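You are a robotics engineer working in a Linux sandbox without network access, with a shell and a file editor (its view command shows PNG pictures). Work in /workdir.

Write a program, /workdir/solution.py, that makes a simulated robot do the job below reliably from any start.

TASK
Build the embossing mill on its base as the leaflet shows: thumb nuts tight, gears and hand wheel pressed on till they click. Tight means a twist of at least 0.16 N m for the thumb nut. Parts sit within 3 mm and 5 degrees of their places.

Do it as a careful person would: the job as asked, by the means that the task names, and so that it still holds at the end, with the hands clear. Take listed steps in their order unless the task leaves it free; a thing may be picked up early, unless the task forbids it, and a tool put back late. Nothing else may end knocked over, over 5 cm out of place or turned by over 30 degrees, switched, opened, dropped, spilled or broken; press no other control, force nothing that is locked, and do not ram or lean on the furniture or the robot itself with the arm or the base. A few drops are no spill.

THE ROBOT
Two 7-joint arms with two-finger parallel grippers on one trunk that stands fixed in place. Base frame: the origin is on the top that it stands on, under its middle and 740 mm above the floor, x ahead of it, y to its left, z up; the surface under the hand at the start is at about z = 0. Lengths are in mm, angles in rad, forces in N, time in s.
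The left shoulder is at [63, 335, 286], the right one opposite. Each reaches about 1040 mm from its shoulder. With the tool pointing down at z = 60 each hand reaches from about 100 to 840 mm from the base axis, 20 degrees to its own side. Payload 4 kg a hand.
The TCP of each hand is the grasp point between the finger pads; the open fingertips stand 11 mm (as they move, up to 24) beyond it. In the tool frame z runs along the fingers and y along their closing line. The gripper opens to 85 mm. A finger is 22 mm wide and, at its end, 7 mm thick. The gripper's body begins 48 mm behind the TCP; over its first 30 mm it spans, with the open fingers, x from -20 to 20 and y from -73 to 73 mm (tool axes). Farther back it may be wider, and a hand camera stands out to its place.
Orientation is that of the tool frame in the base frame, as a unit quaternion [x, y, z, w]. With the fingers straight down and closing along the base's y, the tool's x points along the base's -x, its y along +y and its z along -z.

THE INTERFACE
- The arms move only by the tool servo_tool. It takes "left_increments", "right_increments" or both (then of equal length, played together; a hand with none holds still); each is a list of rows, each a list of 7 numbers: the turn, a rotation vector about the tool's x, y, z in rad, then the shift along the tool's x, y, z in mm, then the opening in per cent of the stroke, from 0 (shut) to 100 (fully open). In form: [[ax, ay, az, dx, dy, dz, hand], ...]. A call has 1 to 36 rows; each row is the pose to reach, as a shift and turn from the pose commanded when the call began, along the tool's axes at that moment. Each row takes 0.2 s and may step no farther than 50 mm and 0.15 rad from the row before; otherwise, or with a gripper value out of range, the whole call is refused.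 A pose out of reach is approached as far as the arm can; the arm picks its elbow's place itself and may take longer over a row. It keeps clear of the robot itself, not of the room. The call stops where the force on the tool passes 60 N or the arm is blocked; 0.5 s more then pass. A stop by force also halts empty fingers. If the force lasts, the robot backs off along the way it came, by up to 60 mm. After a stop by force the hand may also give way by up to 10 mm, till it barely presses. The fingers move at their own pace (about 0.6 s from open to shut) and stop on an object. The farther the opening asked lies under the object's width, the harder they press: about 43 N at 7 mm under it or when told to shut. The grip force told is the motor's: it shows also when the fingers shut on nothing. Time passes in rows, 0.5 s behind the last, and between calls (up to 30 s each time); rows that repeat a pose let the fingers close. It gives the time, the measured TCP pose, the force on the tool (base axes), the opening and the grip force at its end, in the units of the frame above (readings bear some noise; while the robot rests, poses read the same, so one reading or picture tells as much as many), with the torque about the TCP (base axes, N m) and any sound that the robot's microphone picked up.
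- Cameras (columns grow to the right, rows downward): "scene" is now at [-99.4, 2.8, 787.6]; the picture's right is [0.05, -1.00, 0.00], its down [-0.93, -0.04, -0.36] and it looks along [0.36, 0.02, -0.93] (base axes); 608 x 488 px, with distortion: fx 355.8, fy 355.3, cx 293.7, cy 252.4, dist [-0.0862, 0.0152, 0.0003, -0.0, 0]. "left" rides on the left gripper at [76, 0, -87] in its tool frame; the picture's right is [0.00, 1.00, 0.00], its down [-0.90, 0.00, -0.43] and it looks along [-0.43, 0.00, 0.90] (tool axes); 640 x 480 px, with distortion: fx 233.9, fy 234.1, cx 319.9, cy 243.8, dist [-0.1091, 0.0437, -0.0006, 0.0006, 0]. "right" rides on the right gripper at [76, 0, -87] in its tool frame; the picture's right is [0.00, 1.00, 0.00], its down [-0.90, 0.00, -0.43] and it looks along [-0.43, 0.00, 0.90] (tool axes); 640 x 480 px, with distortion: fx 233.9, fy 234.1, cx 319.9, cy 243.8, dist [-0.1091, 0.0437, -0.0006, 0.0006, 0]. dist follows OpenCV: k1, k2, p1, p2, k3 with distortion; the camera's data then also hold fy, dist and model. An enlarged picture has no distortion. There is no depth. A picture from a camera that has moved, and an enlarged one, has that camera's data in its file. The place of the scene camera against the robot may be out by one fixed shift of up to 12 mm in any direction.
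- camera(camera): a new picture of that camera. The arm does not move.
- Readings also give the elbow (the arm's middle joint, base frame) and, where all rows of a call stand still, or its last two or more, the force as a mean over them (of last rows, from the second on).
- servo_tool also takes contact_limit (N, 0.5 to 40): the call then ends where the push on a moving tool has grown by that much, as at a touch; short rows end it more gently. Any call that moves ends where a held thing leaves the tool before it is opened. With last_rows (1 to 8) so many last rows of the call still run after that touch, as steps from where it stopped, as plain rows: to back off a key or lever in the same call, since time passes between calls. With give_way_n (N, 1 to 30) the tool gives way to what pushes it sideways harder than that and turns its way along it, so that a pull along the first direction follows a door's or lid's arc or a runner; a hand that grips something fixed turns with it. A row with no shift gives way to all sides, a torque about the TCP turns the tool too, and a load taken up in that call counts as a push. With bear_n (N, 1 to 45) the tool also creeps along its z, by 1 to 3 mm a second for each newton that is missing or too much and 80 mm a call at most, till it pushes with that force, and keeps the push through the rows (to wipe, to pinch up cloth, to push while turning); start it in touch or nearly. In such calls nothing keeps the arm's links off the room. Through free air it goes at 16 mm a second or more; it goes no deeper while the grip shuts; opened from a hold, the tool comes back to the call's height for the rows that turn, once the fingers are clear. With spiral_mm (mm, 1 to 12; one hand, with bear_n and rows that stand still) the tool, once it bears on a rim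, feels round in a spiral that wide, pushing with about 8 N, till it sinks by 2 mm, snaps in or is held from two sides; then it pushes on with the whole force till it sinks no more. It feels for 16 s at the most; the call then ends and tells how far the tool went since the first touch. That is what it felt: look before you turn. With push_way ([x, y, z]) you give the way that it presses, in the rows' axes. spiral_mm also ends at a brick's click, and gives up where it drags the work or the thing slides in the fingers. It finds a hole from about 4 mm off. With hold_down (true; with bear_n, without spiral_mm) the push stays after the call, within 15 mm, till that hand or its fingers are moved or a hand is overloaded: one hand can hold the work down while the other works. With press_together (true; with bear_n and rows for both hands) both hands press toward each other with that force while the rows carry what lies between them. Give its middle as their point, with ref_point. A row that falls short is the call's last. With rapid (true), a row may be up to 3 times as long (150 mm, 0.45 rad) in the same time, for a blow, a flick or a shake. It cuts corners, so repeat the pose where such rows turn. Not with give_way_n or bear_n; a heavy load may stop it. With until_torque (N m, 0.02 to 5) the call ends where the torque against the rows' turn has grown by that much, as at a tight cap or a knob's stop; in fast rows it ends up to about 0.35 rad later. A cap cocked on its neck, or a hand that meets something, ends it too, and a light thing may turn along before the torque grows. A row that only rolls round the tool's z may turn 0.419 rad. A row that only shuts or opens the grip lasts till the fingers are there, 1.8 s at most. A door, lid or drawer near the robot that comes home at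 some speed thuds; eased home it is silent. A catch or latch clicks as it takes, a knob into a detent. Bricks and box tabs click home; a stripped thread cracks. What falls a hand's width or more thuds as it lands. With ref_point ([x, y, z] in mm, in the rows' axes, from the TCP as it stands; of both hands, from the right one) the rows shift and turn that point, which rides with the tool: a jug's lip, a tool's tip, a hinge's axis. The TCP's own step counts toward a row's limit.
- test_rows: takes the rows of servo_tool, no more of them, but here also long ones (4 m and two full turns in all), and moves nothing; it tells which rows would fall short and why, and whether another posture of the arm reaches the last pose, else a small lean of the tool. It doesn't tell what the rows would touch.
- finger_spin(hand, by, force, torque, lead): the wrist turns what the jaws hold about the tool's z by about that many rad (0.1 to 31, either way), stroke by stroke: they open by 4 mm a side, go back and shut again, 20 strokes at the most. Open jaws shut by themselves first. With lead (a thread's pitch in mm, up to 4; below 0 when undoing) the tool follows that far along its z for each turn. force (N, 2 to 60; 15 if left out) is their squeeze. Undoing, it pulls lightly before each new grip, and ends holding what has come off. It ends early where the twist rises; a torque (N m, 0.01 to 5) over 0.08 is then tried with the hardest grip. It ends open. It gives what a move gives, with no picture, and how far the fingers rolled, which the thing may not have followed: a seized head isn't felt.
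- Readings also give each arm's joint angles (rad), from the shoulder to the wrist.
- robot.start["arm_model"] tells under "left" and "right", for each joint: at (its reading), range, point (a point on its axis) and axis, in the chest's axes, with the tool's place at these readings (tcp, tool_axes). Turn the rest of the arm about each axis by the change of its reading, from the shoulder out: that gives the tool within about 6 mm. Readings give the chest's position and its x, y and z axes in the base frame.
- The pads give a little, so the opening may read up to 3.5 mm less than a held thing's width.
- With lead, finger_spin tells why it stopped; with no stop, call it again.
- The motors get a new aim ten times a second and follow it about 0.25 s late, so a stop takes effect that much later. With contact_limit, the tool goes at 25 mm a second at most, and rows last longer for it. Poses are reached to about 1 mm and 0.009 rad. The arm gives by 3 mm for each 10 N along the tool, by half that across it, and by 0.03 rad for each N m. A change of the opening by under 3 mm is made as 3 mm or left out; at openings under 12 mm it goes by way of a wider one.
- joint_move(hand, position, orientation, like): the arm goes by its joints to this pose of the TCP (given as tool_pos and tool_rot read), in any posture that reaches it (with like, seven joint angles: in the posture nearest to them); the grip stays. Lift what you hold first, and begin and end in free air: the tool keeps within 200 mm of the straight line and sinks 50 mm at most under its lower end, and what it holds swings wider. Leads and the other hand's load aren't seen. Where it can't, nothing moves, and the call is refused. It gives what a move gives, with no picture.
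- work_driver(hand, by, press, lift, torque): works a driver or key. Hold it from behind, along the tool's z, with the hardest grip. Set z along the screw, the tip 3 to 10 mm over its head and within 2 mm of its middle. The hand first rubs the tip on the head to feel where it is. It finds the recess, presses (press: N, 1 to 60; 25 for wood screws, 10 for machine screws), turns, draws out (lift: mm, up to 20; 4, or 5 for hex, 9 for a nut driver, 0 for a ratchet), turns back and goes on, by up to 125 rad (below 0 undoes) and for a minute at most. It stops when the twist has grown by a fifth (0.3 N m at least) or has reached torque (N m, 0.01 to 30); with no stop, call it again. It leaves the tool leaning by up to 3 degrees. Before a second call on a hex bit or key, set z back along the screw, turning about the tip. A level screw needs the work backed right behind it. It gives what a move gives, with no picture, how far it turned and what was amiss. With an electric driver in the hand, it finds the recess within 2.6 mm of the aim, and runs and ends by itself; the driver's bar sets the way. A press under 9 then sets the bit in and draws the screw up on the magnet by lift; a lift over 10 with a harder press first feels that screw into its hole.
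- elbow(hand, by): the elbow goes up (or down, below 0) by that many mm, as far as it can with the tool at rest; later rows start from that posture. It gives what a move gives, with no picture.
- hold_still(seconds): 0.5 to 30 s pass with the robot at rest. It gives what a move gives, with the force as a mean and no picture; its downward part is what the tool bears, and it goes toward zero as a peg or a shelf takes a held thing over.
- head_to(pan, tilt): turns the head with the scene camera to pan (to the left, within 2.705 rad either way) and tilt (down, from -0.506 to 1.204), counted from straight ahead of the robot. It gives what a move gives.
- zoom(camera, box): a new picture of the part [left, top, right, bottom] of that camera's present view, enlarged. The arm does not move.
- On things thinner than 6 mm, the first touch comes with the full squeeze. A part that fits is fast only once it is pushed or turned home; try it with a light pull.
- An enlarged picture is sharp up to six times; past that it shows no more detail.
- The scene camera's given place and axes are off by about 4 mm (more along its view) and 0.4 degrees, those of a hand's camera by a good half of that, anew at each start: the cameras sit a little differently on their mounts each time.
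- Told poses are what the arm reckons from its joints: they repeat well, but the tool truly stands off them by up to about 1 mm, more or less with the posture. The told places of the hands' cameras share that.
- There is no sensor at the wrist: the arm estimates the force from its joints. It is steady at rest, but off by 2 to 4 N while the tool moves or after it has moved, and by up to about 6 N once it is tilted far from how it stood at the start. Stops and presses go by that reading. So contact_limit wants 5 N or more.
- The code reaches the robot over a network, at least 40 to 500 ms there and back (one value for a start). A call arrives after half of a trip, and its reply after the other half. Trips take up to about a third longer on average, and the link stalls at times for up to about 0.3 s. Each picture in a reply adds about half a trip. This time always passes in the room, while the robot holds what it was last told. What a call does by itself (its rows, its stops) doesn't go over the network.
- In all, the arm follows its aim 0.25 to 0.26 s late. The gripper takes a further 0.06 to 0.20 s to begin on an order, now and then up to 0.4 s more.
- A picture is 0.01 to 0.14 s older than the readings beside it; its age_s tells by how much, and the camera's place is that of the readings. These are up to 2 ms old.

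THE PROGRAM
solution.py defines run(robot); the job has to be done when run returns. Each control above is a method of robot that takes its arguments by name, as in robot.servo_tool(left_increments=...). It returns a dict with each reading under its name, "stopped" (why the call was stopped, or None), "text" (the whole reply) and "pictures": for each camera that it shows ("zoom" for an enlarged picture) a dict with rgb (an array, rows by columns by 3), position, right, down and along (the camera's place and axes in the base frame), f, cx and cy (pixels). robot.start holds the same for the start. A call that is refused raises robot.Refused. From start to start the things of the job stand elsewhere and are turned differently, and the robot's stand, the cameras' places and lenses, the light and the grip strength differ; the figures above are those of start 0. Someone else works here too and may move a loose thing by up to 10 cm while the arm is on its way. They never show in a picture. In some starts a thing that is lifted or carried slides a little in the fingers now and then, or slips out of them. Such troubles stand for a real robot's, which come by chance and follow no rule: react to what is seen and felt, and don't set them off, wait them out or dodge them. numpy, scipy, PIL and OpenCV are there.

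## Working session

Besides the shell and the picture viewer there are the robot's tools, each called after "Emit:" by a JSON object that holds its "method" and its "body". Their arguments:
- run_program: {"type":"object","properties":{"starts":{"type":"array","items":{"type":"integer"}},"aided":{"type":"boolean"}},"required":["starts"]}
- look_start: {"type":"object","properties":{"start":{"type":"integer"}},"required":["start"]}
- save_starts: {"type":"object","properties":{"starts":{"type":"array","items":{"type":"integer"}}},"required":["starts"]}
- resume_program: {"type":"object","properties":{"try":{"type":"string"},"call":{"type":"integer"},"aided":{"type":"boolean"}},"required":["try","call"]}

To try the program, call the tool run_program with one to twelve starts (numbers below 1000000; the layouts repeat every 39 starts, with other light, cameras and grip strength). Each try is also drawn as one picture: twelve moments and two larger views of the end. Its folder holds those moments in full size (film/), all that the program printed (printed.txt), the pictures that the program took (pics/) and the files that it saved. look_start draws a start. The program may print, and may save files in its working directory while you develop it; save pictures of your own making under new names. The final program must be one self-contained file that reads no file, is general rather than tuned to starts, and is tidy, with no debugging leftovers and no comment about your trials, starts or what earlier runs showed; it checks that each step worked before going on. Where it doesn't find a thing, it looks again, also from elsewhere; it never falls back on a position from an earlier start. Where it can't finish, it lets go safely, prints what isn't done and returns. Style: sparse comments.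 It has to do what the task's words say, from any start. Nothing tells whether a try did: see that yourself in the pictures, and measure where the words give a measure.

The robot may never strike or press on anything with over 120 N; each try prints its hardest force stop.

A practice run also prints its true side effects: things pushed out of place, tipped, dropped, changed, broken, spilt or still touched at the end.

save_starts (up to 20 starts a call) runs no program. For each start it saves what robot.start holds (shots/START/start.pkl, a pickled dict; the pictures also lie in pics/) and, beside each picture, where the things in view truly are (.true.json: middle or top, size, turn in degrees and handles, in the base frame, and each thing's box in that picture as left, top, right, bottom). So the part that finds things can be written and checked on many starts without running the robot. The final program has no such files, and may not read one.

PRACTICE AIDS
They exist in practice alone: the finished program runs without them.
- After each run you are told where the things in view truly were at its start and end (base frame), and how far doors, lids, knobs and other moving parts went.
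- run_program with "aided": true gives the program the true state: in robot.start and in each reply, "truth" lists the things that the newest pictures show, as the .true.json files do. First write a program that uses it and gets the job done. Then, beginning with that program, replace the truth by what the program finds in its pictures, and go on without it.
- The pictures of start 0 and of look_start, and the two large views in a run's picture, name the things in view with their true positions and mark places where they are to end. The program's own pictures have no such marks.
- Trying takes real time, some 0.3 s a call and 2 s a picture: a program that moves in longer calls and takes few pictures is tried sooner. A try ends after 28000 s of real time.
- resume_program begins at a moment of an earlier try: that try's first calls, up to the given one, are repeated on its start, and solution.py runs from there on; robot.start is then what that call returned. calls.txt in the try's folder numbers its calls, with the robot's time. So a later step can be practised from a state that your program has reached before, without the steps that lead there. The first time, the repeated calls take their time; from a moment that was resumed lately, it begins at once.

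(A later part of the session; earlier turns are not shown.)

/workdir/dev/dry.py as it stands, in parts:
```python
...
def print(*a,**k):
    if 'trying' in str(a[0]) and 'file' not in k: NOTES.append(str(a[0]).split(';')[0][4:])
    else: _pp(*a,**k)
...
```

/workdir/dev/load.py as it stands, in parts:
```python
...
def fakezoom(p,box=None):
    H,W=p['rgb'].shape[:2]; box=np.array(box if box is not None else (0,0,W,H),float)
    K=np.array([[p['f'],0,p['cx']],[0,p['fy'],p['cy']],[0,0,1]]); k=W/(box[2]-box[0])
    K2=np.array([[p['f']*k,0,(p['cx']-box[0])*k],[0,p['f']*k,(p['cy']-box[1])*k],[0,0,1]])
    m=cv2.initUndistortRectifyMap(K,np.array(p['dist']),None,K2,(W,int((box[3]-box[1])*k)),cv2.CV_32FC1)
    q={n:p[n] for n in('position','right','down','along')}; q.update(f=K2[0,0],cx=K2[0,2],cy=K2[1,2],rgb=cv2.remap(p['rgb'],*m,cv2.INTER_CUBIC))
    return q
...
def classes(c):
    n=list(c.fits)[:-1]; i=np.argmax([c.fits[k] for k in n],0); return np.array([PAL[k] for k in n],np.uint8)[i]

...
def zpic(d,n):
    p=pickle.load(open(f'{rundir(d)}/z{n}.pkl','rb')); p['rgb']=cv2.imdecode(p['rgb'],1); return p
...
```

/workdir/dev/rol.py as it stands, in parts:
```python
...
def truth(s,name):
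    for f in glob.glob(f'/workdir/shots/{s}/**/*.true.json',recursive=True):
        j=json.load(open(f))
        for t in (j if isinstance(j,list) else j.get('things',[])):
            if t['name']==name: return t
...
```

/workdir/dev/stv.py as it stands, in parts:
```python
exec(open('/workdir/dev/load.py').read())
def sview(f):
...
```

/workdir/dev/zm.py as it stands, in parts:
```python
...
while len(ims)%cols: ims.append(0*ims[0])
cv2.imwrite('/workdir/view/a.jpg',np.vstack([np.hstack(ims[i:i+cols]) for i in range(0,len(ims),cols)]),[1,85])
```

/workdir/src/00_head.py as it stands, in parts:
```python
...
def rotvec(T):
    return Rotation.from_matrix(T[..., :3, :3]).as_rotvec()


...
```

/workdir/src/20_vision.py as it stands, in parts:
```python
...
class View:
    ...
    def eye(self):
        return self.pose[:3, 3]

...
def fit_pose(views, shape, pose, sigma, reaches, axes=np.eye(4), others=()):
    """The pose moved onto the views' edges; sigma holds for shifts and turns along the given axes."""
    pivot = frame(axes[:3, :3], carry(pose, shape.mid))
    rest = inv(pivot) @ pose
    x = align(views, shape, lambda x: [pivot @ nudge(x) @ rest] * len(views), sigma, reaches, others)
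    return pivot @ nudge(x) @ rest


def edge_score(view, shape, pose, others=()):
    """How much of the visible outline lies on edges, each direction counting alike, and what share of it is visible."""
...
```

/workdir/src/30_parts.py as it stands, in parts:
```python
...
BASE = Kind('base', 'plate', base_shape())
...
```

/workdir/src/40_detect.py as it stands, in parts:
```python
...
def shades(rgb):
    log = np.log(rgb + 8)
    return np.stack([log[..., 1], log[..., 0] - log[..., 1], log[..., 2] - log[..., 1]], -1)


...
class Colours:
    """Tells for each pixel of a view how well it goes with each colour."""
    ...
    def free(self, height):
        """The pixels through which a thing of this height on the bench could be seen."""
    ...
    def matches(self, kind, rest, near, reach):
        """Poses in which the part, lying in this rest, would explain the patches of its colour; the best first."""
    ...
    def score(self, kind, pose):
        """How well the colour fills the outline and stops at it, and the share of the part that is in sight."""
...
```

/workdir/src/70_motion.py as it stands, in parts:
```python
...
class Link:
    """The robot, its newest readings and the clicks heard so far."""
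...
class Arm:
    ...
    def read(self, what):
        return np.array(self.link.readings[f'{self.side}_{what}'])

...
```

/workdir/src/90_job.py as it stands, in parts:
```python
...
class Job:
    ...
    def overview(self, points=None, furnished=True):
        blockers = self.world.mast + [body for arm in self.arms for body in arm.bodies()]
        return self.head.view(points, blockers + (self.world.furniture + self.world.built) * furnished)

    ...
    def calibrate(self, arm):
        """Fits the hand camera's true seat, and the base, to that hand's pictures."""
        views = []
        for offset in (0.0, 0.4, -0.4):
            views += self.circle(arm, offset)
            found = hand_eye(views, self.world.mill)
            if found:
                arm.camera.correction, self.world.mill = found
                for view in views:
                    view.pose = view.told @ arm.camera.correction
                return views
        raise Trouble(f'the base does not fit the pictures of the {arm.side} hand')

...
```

```bash
cd /workdir; cat > /tmp/fb.py <<'E'
exec(open('/workdir/dev/load.py').read())
import os
class FR:
    class Refused(Exception): pass
    def __init__(s,n):
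        s.start=pickle.load(open(f'/workdir/shots/{n}/start.pkl','rb'))
    def zoom(s,camera,box): return {'pictures':{'zoom':fakezoom(s.start['pictures'][camera],box)},'text':''}
Link.__call__=_call
ims=[]
for n in sorted(map(int,os.listdir('/workdir/shots'))):
    job=Job(FR(n)); w=job.world; v=job.overview(furnished=False)
    c=Colours(v,w.over_bench); found=[]
    for s0, pose in c.matches(BASE, np.eye(4), 300 * X, 500)[:4]:
        pose = fit_pose([v], BASE.shape, pose, [8, 8, 8, 0.005, 0.005, 0.1], [8, 6, 4, 3, 2])
        found.append((round(float(s0),2),round(float(c.score(BASE, pose)[0]),2), round(float(edge_score(v, BASE.shape, pose)[0]),2), pose[:3,3].round(), round(np.degrees(rotvec(pose)[2]))))
    some=v.image[c.free(0)>0]; 
    print(n,'bench',np.median(some,0).round(),'clip',round(float((some.max(1)>250).mean()),2),found[:3],flush=True)
E
OMP_NUM_THREADS=1 python3 /tmp/fb.py 2>&1 | sed 's/array//g' | cut -c1-220
```

```text
0 bench [166. 168. 183.] clip 0.02 [(0.91, 0.96, 0.79, ([ 279., -127.,   -6.]), 45), (0.36, 0.42, 0.34, ([652., 198.,   2.]), 107), (0.3, 0.29, 0.35, ([565.,  54.,   5.]), 141)]
1 bench [141. 137. 147.] clip 0.0 [(0.88, 0.91, 0.69, ([295., 115.,  -7.]), 0), (0.42, 0.48, 0.37, ([620.,   3.,  13.]), 84), (0.33, 0.38, 0.38, ([832., 367.,  -2.]), 36)]
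2 bench [137. 136. 147.] clip 0.0 [(0.83, 0.9, 0.71, ([ 304., -189.,    5.]), -180), (0.38, 0.66, 0.28, ([285., 487.,   1.]), 90), (0.37, 0.44, 0.23, ([633., 500.,   4.]), 180)]
3 bench [153. 144. 160.] clip 0.0 [(0.89, 0.94, 0.7, ([297.,   2.,   1.]), -180), (0.33, 0.42, 0.35, ([ 769., -193.,   -1.]), 96), (0.3, 0.3, 0.34, ([ 651., -157.,    3.]), 60)]
4 bench [154. 145. 159.] clip 0.0 [(0.87, 0.91, 0.71, ([293.,  17.,  -6.]), -180), (0.45, 0.5, 0.45, ([ 615., -109.,    1.]), 171), (0.36, 0.47, 0.21, ([ 24., 499.,  -4.]), -180)]
5 bench [128. 145. 173.] clip 0.03 [(0.87, 0.89, 0.72, ([252., -50.,   0.]), -179), (0.32, 0.25, 0.43, ([ 826., -185.,    1.]), 21), (0.31, 0.35, 0.38, ([ 808., -318.,    1.]), 89)]
6 bench [150. 155. 165.] clip 0.0 [(0.85, 0.91, 0.72, ([ 291., -189.,    1.]), 180), (0.39, 0.54, 0.35, ([852.,  -8.,   7.]), 90), (0.34, 0.54, 0.15, ([298., 476.,   2.]), 81)]
7 bench [147. 156. 169.] clip 0.0 [(0.84, 0.9, 0.73, ([ 291., -179.,    0.]), 0), (0.36, 0.62, 0.27, ([307., 498.,   1.]), 87), (0.35, 0.55, 0.2, ([624., 523.,   2.]), -180)]
8 bench [153. 151. 167.] clip 0.0 [(0.87, 0.92, 0.73, ([302., 117.,   2.]), 180), (0.41, 0.41, 0.35, ([646., -12., -12.]), 176), (0.41, 0.41, 0.42, ([644.,  83.,  -3.]), 179)]
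9 bench [156. 158. 165.] clip 0.0 [(0.88, 0.9, 0.68, ([295., -81.,  -2.]), -180), (0.42, 0.57, 0.15, ([565., 589.,   0.]), 81), (0.37, 0.68, 0.19, ([450., 591.,  -3.]), 87)]
10 bench [159. 159. 175.] clip 0.03 [(0.86, 0.91, 0.71, ([307., 116.,   4.]), -179), (0.38, 0.53, 0.44, ([811., 321.,   3.]), 150), (0.35, 0.39, 0.09, ([ 486., -618.,   -2.]), 172)]
11 bench [163. 152. 175.] clip 0.02 [(0.88, 0.9, 0.74, ([296., 114.,  -6.]), -180), (0.37, 0.3, 0.43, ([630., 239.,  -5.]), 0), (0.34, 0.29, 0.4, ([628.,  -9.,  -1.]), -180)]
12 bench [146. 140. 154.] clip 0.0 [(0.88, 0.88, 0.7, ([309., 115.,   5.]), -180), (0.37, 0.65, 0.38, ([865., -49.,  -2.]), 90), (0.3, 0.49, 0.1, ([ 543., -591.,   -1.]), 19)]
13 bench [150. 144. 158.] clip 0.0 [(0.85, 0.89, 0.72, ([258.,  65.,  -1.]), -180), (0.4, 0.53, 0.42, ([781., 287.,   0.]), 176), (0.33, 0.59, 0.29, ([932.,  -8.,   2.]), 174)]
14 bench [160. 139. 149.] clip 0.0 [(0.82, 0.91, 0.72, ([300., 105.,  -1.]), 180), (0.3, 0.32, 0.43, ([633., -35.,  16.]), 81), (0.25, 0.36, 0.43, ([770., -74.,   3.]), 110)]
15 bench [138. 144. 161.] clip 0.0 [(0.84, 0.91, 0.72, ([ 304., -186.,   -8.]), 0), (0.46, 0.57, 0.4, ([ 644., -113.,   -8.]), 89), (0.31, 0.31, 0.43, ([ 625., -312.,    2.]), 173)]
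16 bench [149. 156. 177.] clip 0.01 [(0.88, 0.91, 0.7, ([296., -90.,  -4.]), 180), (0.43, 0.61, 0.14, ([529., 596.,  -0.]), 169), (0.36, 0.61, 0.13, ([425., 589.,   1.]), 167)]
17 bench [146. 142. 151.] clip 0.0 [(0.87, 0.91, 0.73, ([291.,  10.,  -1.]), -180), (0.42, 0.6, 0.4, ([730., 185.,   2.]), 107), (0.33, 0.34, 0.41, ([641.,  91.,   0.]), 91)]
18 bench [145. 147. 155.] clip 0.0 [(0.78, 0.84, 0.76, ([ 293., -188.,   -1.]), 1), (0.35, 0.47, 0.44, ([ 774., -117.,   -9.]), 81), (0.31, 0.39, 0.4, ([777., -20.,  -4.]), 77)]
19 bench [167. 156. 168.] clip 0.0 [(0.88, 0.93, 0.72, ([245., -41.,  -1.]), -180), (0.38, 0.43, 0.33, ([821., 155.,   3.]), 93), (0.29, 0.2, 0.36, ([ 583., -181.,    3.]), 79)]
20 bench [159. 157. 178.] clip 0.03 [(0.87, 0.89, 0.72, ([292., 118.,  -6.]), -180), (0.45, 0.52, 0.39, ([628., -34.,   1.]), 78), (0.37, 0.35, 0.44, ([613., 230.,   1.]), 5)]
21 bench [155. 147. 159.] clip 0.01 [(0.84, 0.9, 0.75, ([ 293., -195.,   -1.]), 0), (0.37, 0.47, 0.4, ([854., -47.,  -3.]), 78), (0.32, 0.41, 0.41, ([ 851., -135.,    4.]), 84)]
22 bench [165. 152. 164.] clip 0.0 [(0.88, 0.89, 0.71, ([300., 119.,   1.]), -180), (0.37, 0.48, 0.43, ([862., -32.,   0.]), 96), (0.3, 0.42, 0.49, ([872.,  57.,   9.]), 90)]
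23 bench [172. 156. 172.] clip 0.02 [(0.89, 0.91, 0.69, ([302.,   7.,   3.]), -179), (0.36, 0.36, 0.41, ([ 641., -116.,    2.]), 0), (0.34, 0.32, 0.39, ([665., 106.,  -4.]), 109)]
24 bench [153. 158. 175.] clip 0.05 [(0.88, 0.92, 0.72, ([286., 108.,   5.]), -180), (0.41, 0.48, 0.37, ([618., -52.,   2.]), 177), (0.25, 0.33, 0.41, ([638.,  33.,  -3.]), 76)]
25 bench [170. 163. 181.] clip 0.08 [(0.87, 0.91, 0.73, ([255.,  56.,  11.]), 180), (0.41, 0.48, 0.4, ([761., 263.,   2.]), 151), (0.34, 0.49, 0.37, ([ 728., -103.,    5.]), 90)]
26 bench [145. 145. 161.] clip 0.0 [(0.91, 0.93, 0.73, ([248.,  72.,  -2.]), 1), (0.41, 0.46, 0.43, ([586., -62.,  11.]), 79), (0.27, 0.26, 0.32, ([812., 298.,  -2.]), 91)]
27 bench [164. 162. 184.] clip 0.02 [(0.87, 0.9, 0.71, ([292.,  22.,  -4.]), 0), (0.43, 0.59, 0.19, ([ 18., 503.,   2.]), -179), (0.41, 0.54, 0.46, ([740., 196.,  -3.]), 109)]
28 bench [166. 164. 173.] clip 0.03 [(0.88, 0.93, 0.73, ([293., 100.,  -1.]), 180), (0.31, 0.49, 0.17, ([ 40., 500.,   1.]), 90), (0.25, -0.2, 0.04, ([ 157., -508.,    0.]), 9)]
29 bench [141. 132. 141.] clip 0.0 [(0.88, 0.92, 0.73, ([293., 102.,  -3.]), -180), (0.35, 0.27, 0.42, ([618., 233.,   1.]), 14), (0.34, 0.38, 0.41, ([635., -36.,   6.]), 81)]
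30 bench [182. 181. 190.] clip 0.16 [(0.78, 0.84, 0.7, ([ 301., -196.,   -5.]), -180), (0.41, 0.54, 0.28, ([861.,   5.,   0.]), 81), (0.37, 0.55, 0.24, ([626., 497.,   2.]), -180)]
31 bench [159. 158. 180.] clip 0.01 [(0.83, 0.89, 0.69, ([303., -87.,  -2.]), 1), (0.34, 0.33, 0.36, ([ 631., -111.,   -3.]), 6), (0.33, -0.01, 0.23, ([ 153., -483.,   -4.]), 130)]
32 bench [167. 158. 172.] clip 0.01 [(0.86, 0.89, 0.69, ([304.,  -1.,   1.]), -180), (0.35, 0.46, 0.35, ([812., 201.,   4.]), 152), (0.28, 0.33, 0.38, ([785.,  79.,   5.]), 37)]
33 bench [165. 147. 150.] clip 0.0 [(0.87, 0.93, 0.71, ([260., 163.,  -7.]), 180), (0.38, 0.47, 0.4, ([585.,  41.,   1.]), 176), (0.3, 0.33, 0.44, ([573., 142.,  11.]), 2)]
34 bench [166. 156. 165.] clip 0.0 [(0.85, 0.88, 0.71, ([297., -92.,   2.]), 0), (0.36, 0.54, 0.2, ([395., 602.,  -0.]), 0), (0.34, 0.66, 0.23, ([302., 595.,   4.]), 168)]
35 bench [167. 159. 168.] clip 0.02 [(0.86, 0.91, 0.72, ([302., -79.,  -3.]), -180), (0.41, 0.51, 0.39, ([831.,  98.,  -4.]), 89), (0.34, 0.17, 0.34, ([ 147., -470.,    1.]), 135)]
36 bench [153. 147. 156.] clip 0.0 [(0.89, 0.93, 0.73, ([295.,  -1.,   2.]), -180), (0.3, 0.45, 0.4, ([ 646., -147.,    3.]), 67)]
37 bench [149. 143. 150.] clip 0.0 [(0.81, 0.91, 0.73, ([293., 172.,   0.]), -179), (0.41, 0.44, 0.12, ([ 457., -517.,   -1.]), 90), (0.39, 0.56, 0.16, ([ 338., -516.,   -1.]), 14)]
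38 bench [136. 134. 144.] clip 0.0 [(0.9, 0.93, 0.74, ([299., 155.,   8.]), 1), (0.36, 0.39, 0.1, ([ 664., -562.,   -3.]), -1), (0.35, 0.49, 0.16, ([ 478., -557.,   -4.]), 11)]
42 bench [225. 209. 214.] clip 0.34 [(0.49, 0.54, 0.7, ([304.,   8.,   3.]), -180), (0.32, 0.44, 0.27, ([-218.,  225.,   -6.]), 91), (0.25, 0.21, 0.39, ([642., 133.,  -1.]), 179)]
55 bench [158. 160. 171.] clip 0.0 [(0.89, 0.91, 0.69, ([308., -83.,   6.]), 1), (0.47, 0.63, 0.14, ([500., 611.,  -1.]), 169), (0.4, 0.64, 0.13, ([396., 601.,   1.]), 167)]
100 bench [176. 172. 185.] clip 0.09 [(0.88, 0.89, 0.74, ([312., 120.,  -3.]), -180), (0.43, 0.6, 0.36, ([645., -13.,   8.]), 83), (0.32, 0.39, 0.42, ([641.,  80.,   7.]), -180)]
101 bench [177. 172. 183.] clip 0.03 [(0.89, 0.91, 0.72, ([295.,   8.,  -1.]), -180), (0.26, 0.44, 0.31, ([ 24., 495.,   4.]), -180), (0.26, 0.31, 0.37, ([822., 123.,   5.]), 96)]
102 bench [145. 142. 156.] clip 0.0 [(0.89, 0.92, 0.68, ([296., 103.,  -4.]), 1), (0.34, 0.39, 0.38, ([632., -66.,   8.]), 79), (0.3, 0.43, 0.2, ([ 322., -602.,   -1.]), 11)]
103 bench [175. 156. 166.] clip 0.0 [(0.86, 0.91, 0.71, ([248.,  49.,  -6.]), -180), (0.35, 0.36, 0.42, ([698., 207.,   0.]), 174), (0.35, 0.27, 0.38, ([566., 181.,   6.]), 3)]
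104 bench [171. 168. 188.] clip 0.05 [(0.89, 0.94, 0.72, ([258.,  68.,  -1.]), 1), (0.44, 0.58, 0.43, ([596., -69.,   6.]), 79), (0.38, 0.37, 0.44, ([715., 221.,  -3.]), 178)]
105 bench [150. 144. 155.] clip 0.0 [(0.83, 0.89, 0.72, ([310.,  18.,   4.]), 0), (0.39, 0.43, 0.41, ([660.,  95.,  -1.]), 96), (0.35, 0.57, 0.43, ([753., 163.,  -1.]), 147)]
106 bench [141. 147. 166.] clip 0.0 [(0.9, 0.93, 0.72, ([296., 118., -11.]), -180), (0.36, 0.35, 0.39, ([615.,  -5.,  -4.]), 0), (0.35, 0.42, 0.06, ([ 499., -600.,   -0.]), 11)]
107 bench [136. 133. 143.] clip 0.0 [(0.88, 0.92, 0.72, ([289., 103.,  -1.]), 0), (0.37, 0.44, 0.43, ([739., -46.,  -2.]), 85), (0.35, 0.29, 0.42, ([631., -28.,  13.]), 86)]
108 bench [160. 159. 173.] clip 0.01 [(0.76, 0.84, 0.74, ([ 299., -185.,   -3.]), 180), (0.34, 0.46, 0.36, ([811., -79.,  -0.]), 56), (0.3, 0.26, 0.42, ([ 722., -154.,   -1.]), 79)]
109 bench [144. 140. 156.] clip 0.0 [(0.86, 0.91, 0.74, ([291., -83.,  -0.]), -180), (0.37, 0.48, 0.38, ([865., 107.,   2.]), 93), (0.31, 0.31, 0.45, ([ 631., -211.,   -6.]), 0)]
110 bench [151. 150. 156.] clip 0.0 [(0.82, 0.86, 0.73, ([299.,  11.,   6.]), 180), (0.45, 0.43, 0.41, ([642., 113.,   3.]), 178), (0.33, 0.38, 0.35, ([ 646., -139.,   -2.]), 79)]
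111 bench [158. 148. 160.] clip 0.0 [(0.82, 0.93, 0.7, ([241., 158.,   4.]), 0), (0.32, 0.48, 0.49, ([760.,  11.,  -0.]), 97), (0.28, 0.26, 0.37, ([597.,  21.,   2.]), 84)]
112 bench [153. 141. 149.] clip 0.0 [(0.84, 0.87, 0.72, ([305., -96.,  -3.]), -180), (0.33, 0.47, 0.14, ([470., 587.,  -2.]), 167), (0.32, 0.42, 0.44, ([768.,  38.,  -0.]), 95)]
113 bench [151. 148. 158.] clip 0.0 [(0.89, 0.91, 0.71, ([294., -85.,   1.]), -180), (0.37, 0.41, 0.41, ([819.,  89.,   0.]), 81), (0.3, 0.36, 0.41, ([872.,  10.,  -5.]), 92)]
114 bench [184. 182. 189.] clip 0.07 [(0.89, 0.93, 0.71, ([303.,   1.,  -6.]), 0), (0.38, 0.43, 0.43, ([ 636., -140.,   11.]), 79), (0.32, 0.58, 0.29, ([ 31., 484.,   7.]), -180)]
115 bench [166. 161. 175.] clip 0.01 [(0.84, 0.92, 0.75, ([307., 154.,   4.]), 180), (0.44, 0.52, 0.44, ([646., 281.,   1.]), -180), (0.36, 0.35, 0.41, ([630.,  33.,   3.]), 176)]
116 bench [143. 141. 156.] clip 0.0 [(0.88, 0.93, 0.76, ([302., 169.,   1.]), -180), (0.33, 0.46, 0.11, ([ 671., -521.,    1.]), 22), (0.31, 0.43, 0.23, ([ 443., -517.,   -6.]), 97)]
117 bench [149. 155. 168.] clip 0.0 [(0.91, 0.95, 0.82, ([ 269., -139.,   -8.]), 45), (0.34, 0.3, 0.41, ([642., 196.,   2.]), 135), (0.31, 0.39, 0.4, ([719., 135.,   1.]), 144)]
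```

```bash
cd /workdir; cat runs/030_start42/log.txt | tail -20; cat > /tmp/fb2.py <<'E'
exec(open('/workdir/dev/load.py').read())
class FR:
    class Refused(Exception): pass
    def __init__(s,n):
        s.start=pickle.load(open(f'/workdir/shots/{n}/start.pkl','rb'))
    def zoom(s,camera,box): return {'pictures':{'zoom':zpic('runs/030_start42',1)},'text':''}
Link.__call__=_call
job=Job(FR(42)); w=job.world; v=job.overview(furnished=False)
c=Colours(v,w.over_bench); found=[]
for s0, pose in c.matches(BASE, np.eye(4), 300 * X, 500)[:4]:
    pose = fit_pose([v], BASE.shape, pose, [8, 8, 8, 0.005, 0.005, 0.1], [8, 6, 4, 3, 2])
    print((round(float(s0),2),round(float(c.score(BASE, pose)[0]),2), round(float(edge_score(v, BASE.shape, pose)[0]),2), pose[:3,3].round(), round(np.degrees(rotvec(pose)[2]))))
S=job.link.readings['pictures']
cv2.imwrite('/workdir/view/a.jpg',np.vstack([np.hstack([v.image[:,:,::-1],classes(c)]),np.hstack([cv2.resize(S[k]['rgb'][:,:,::-1],tuple(v.size)) for k in ('left','right')])]) if 'left' in S else np.hstack([v.image[:,:,::-1],classes(c)]))
E
OMP_NUM_THREADS=1 python3 /tmp/fb2.py; ls shots/42/pics
```

```text
[1 0s r1] zoom scene [  0   0 608 488]
[1 0s r4] Traceback (most recent call last):
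  File "solution.py", line 2266, in run
    job = Job(robot); job.prepare(); save(job, 'prepared')
                      ~~~~~~~~~~~^^
  File "solution.py", line 1827, in prepare
    world.mill = world.find_base(whole)
                 ~~~~~~~~~~~~~~~^^^^^^^
  File "solution.py", line 946, in find_base
    raise Trouble('the base is not to be seen')
<run_path>.Trouble: the base is not to be seen

000_left.json
000_left.png
000_left.true.json
000_right.json
000_right.png
000_right.true.json
000_scene.json
000_scene.png
000_scene.true.json[ WARN:0@1.142] global loadsave.cpp:1063 imwrite_ Unsupported depth image for selected encoder is fallbacked to CV_8U.
```

View /workdir/view/a.jpg

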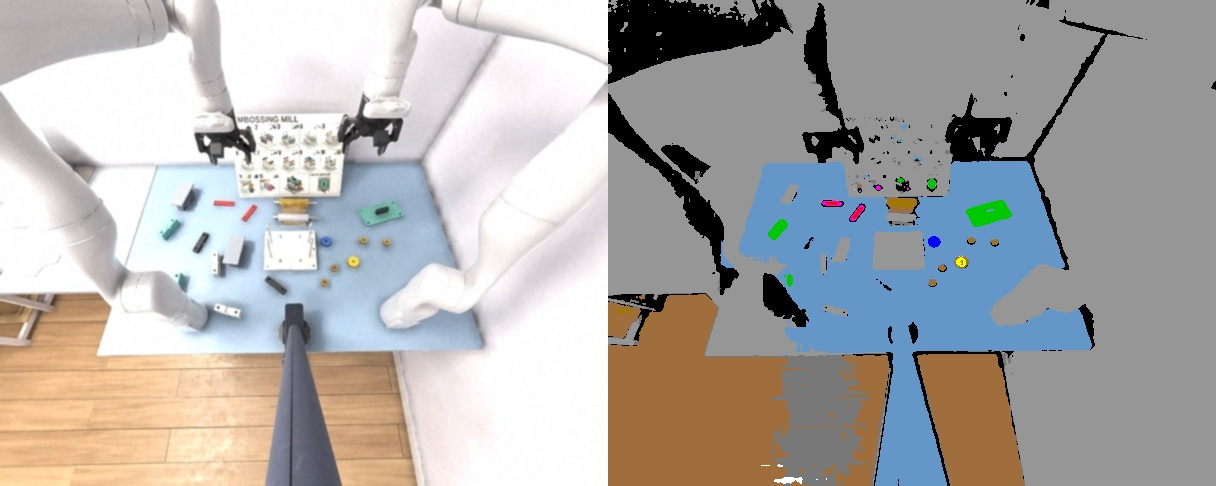

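```bash
cd /workdir; cat dev/surv.py; cat > /tmp/ex.py <<'E'
exec(open('/workdir/dev/load.py').read())
import os
R=[]
for n in sorted(map(int,os.listdir('/workdir/shots'))):
    s=pickle.load(open(f'/workdir/shots/{n}/start.pkl','rb')); r=[n]
    for k in ('scene','left','right'):
        im=s['pictures'][k]['rgb'].astype(float).reshape(-1,3); sh=shades(im); b=sh[:,2]-sh[:,1]
        m=(b>np.percentile(b,90)-0.04)&(im[:,1]>80)
        r+=list(np.median(im[m],0))
    R.append(r)
R=np.array(R,int)
for i in range(3): print(R[np.argsort(-R[:,2+3*i])][[0,1,2,3,4,5,30,-3,-2,-1]][:,[0,1+3*i,2+3*i,3+3*i]].tolist())
E
OMP_NUM_THREADS=1 python3 /tmp/ex.py
```

```text
exec(open('/workdir/dev/load.py').read())
import re,io
_LOG=io.StringIO()
for d in sys.argv[1:]:
    txt=open(d+'/log.txt').read().split('CKPT prepared')[0]; ns=[int(n) for n in re.findall(r'\[(\d+) [^\]]*\] zoom scene',txt)][3:]
    job=restore(d+'/prepared.ck'); w=job.world; old=w.things; w.things=[]; w.furniture=w.furniture[:1]; t0=time.time()
    new=w.update([zview(job,d,n,'scene') for n in ns],w.mill[:3,3],1000); out=[]
    for t in new:
        o=[x for x in old if x.kind is t.kind and norm(x.middle-t.middle)<8]
        if not o: out.append(f'NEW {t.kind.name} {t.middle.round()} {t.score:.2f}')
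        elif abs(o[0].score-t.score)>0.12: out.append(f'{t.kind.name} {o[0].score:.2f}->{t.score:.2f}')
    out+=[f'LOST {o.kind.name} {o.middle.round()} {o.score:.2f}' for o in old if not any(t.kind is o.kind and norm(o.middle-t.middle)<8 for t in new)]
    print(d,len(ns),len(old),len(new),f'{time.time()-t0:.0f}s',out,'low:',[(t.kind.name[:5],round(float(t.score),2)) for t in new if t.score<1.2],flush=True)
[[42, 168, 191, 212], [30, 165, 180, 201], [114, 158, 178, 193], [100, 150, 169, 189], [101, 150, 165, 185], [108, 147, 163, 188], [8, 127, 146, 171], [107, 116, 130, 145], [29, 119, 128, 146], [38, 109, 128, 148]]
[[0, 163, 185, 216], [28, 155, 180, 209], [22, 163, 179, 195], [7, 163, 179, 198], [102, 156, 178, 207], [111, 156, 177, 204], [37, 133, 148, 165], [16, 91, 116, 142], [5, 96, 115, 150], [35, 89, 107, 132]]
[[28, 176, 197, 227], [21, 175, 187, 207], [3, 161, 178, 203], [7, 154, 176, 201], [31, 157, 176, 211], [0, 152, 173, 203], [8, 131, 148, 173], [33, 108, 126, 149], [112, 103, 123, 151], [12, 100, 118, 143]]
```

```bash
cd /workdir; cat >> /tmp/fb2.py <<'E'
sh=shades(v.image); some=sh[c.free(0)>0][::7]; b=some[:,2]-some[:,1]; ref=np.median(some[b >= min(np.median(b), np.percentile(b, 85) - 0.05)], 0)
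print(ref, np.exp(ref[0])-8, v.image[250,290], (sh-ref)[250,290], c.fits['plate'][250,290], v.image[300,360],(sh-ref)[300,360])
cv2.imwrite('/workdir/view/a.jpg',np.hstack([v.image[:,:,::-1],np.dstack([c.fits['plate'],c.free(20),c.fits['white']])*255]).astype(np.uint8))
E
OMP_NUM_THREADS=1 python3 /tmp/fb2.py
```

```text
[ 5.43 -0.09  0.04] 219.2698 [254.16 254.16 254.16] [ 0.14  0.09 -0.04] 0.15792297 [180.01 204.01 226.01] [-0.07 -0.03  0.06][ WARN:0@1.014] global loadsave.cpp:1063 imwrite_ Unsupported depth image for selected encoder is fallbacked to CV_8U.
```

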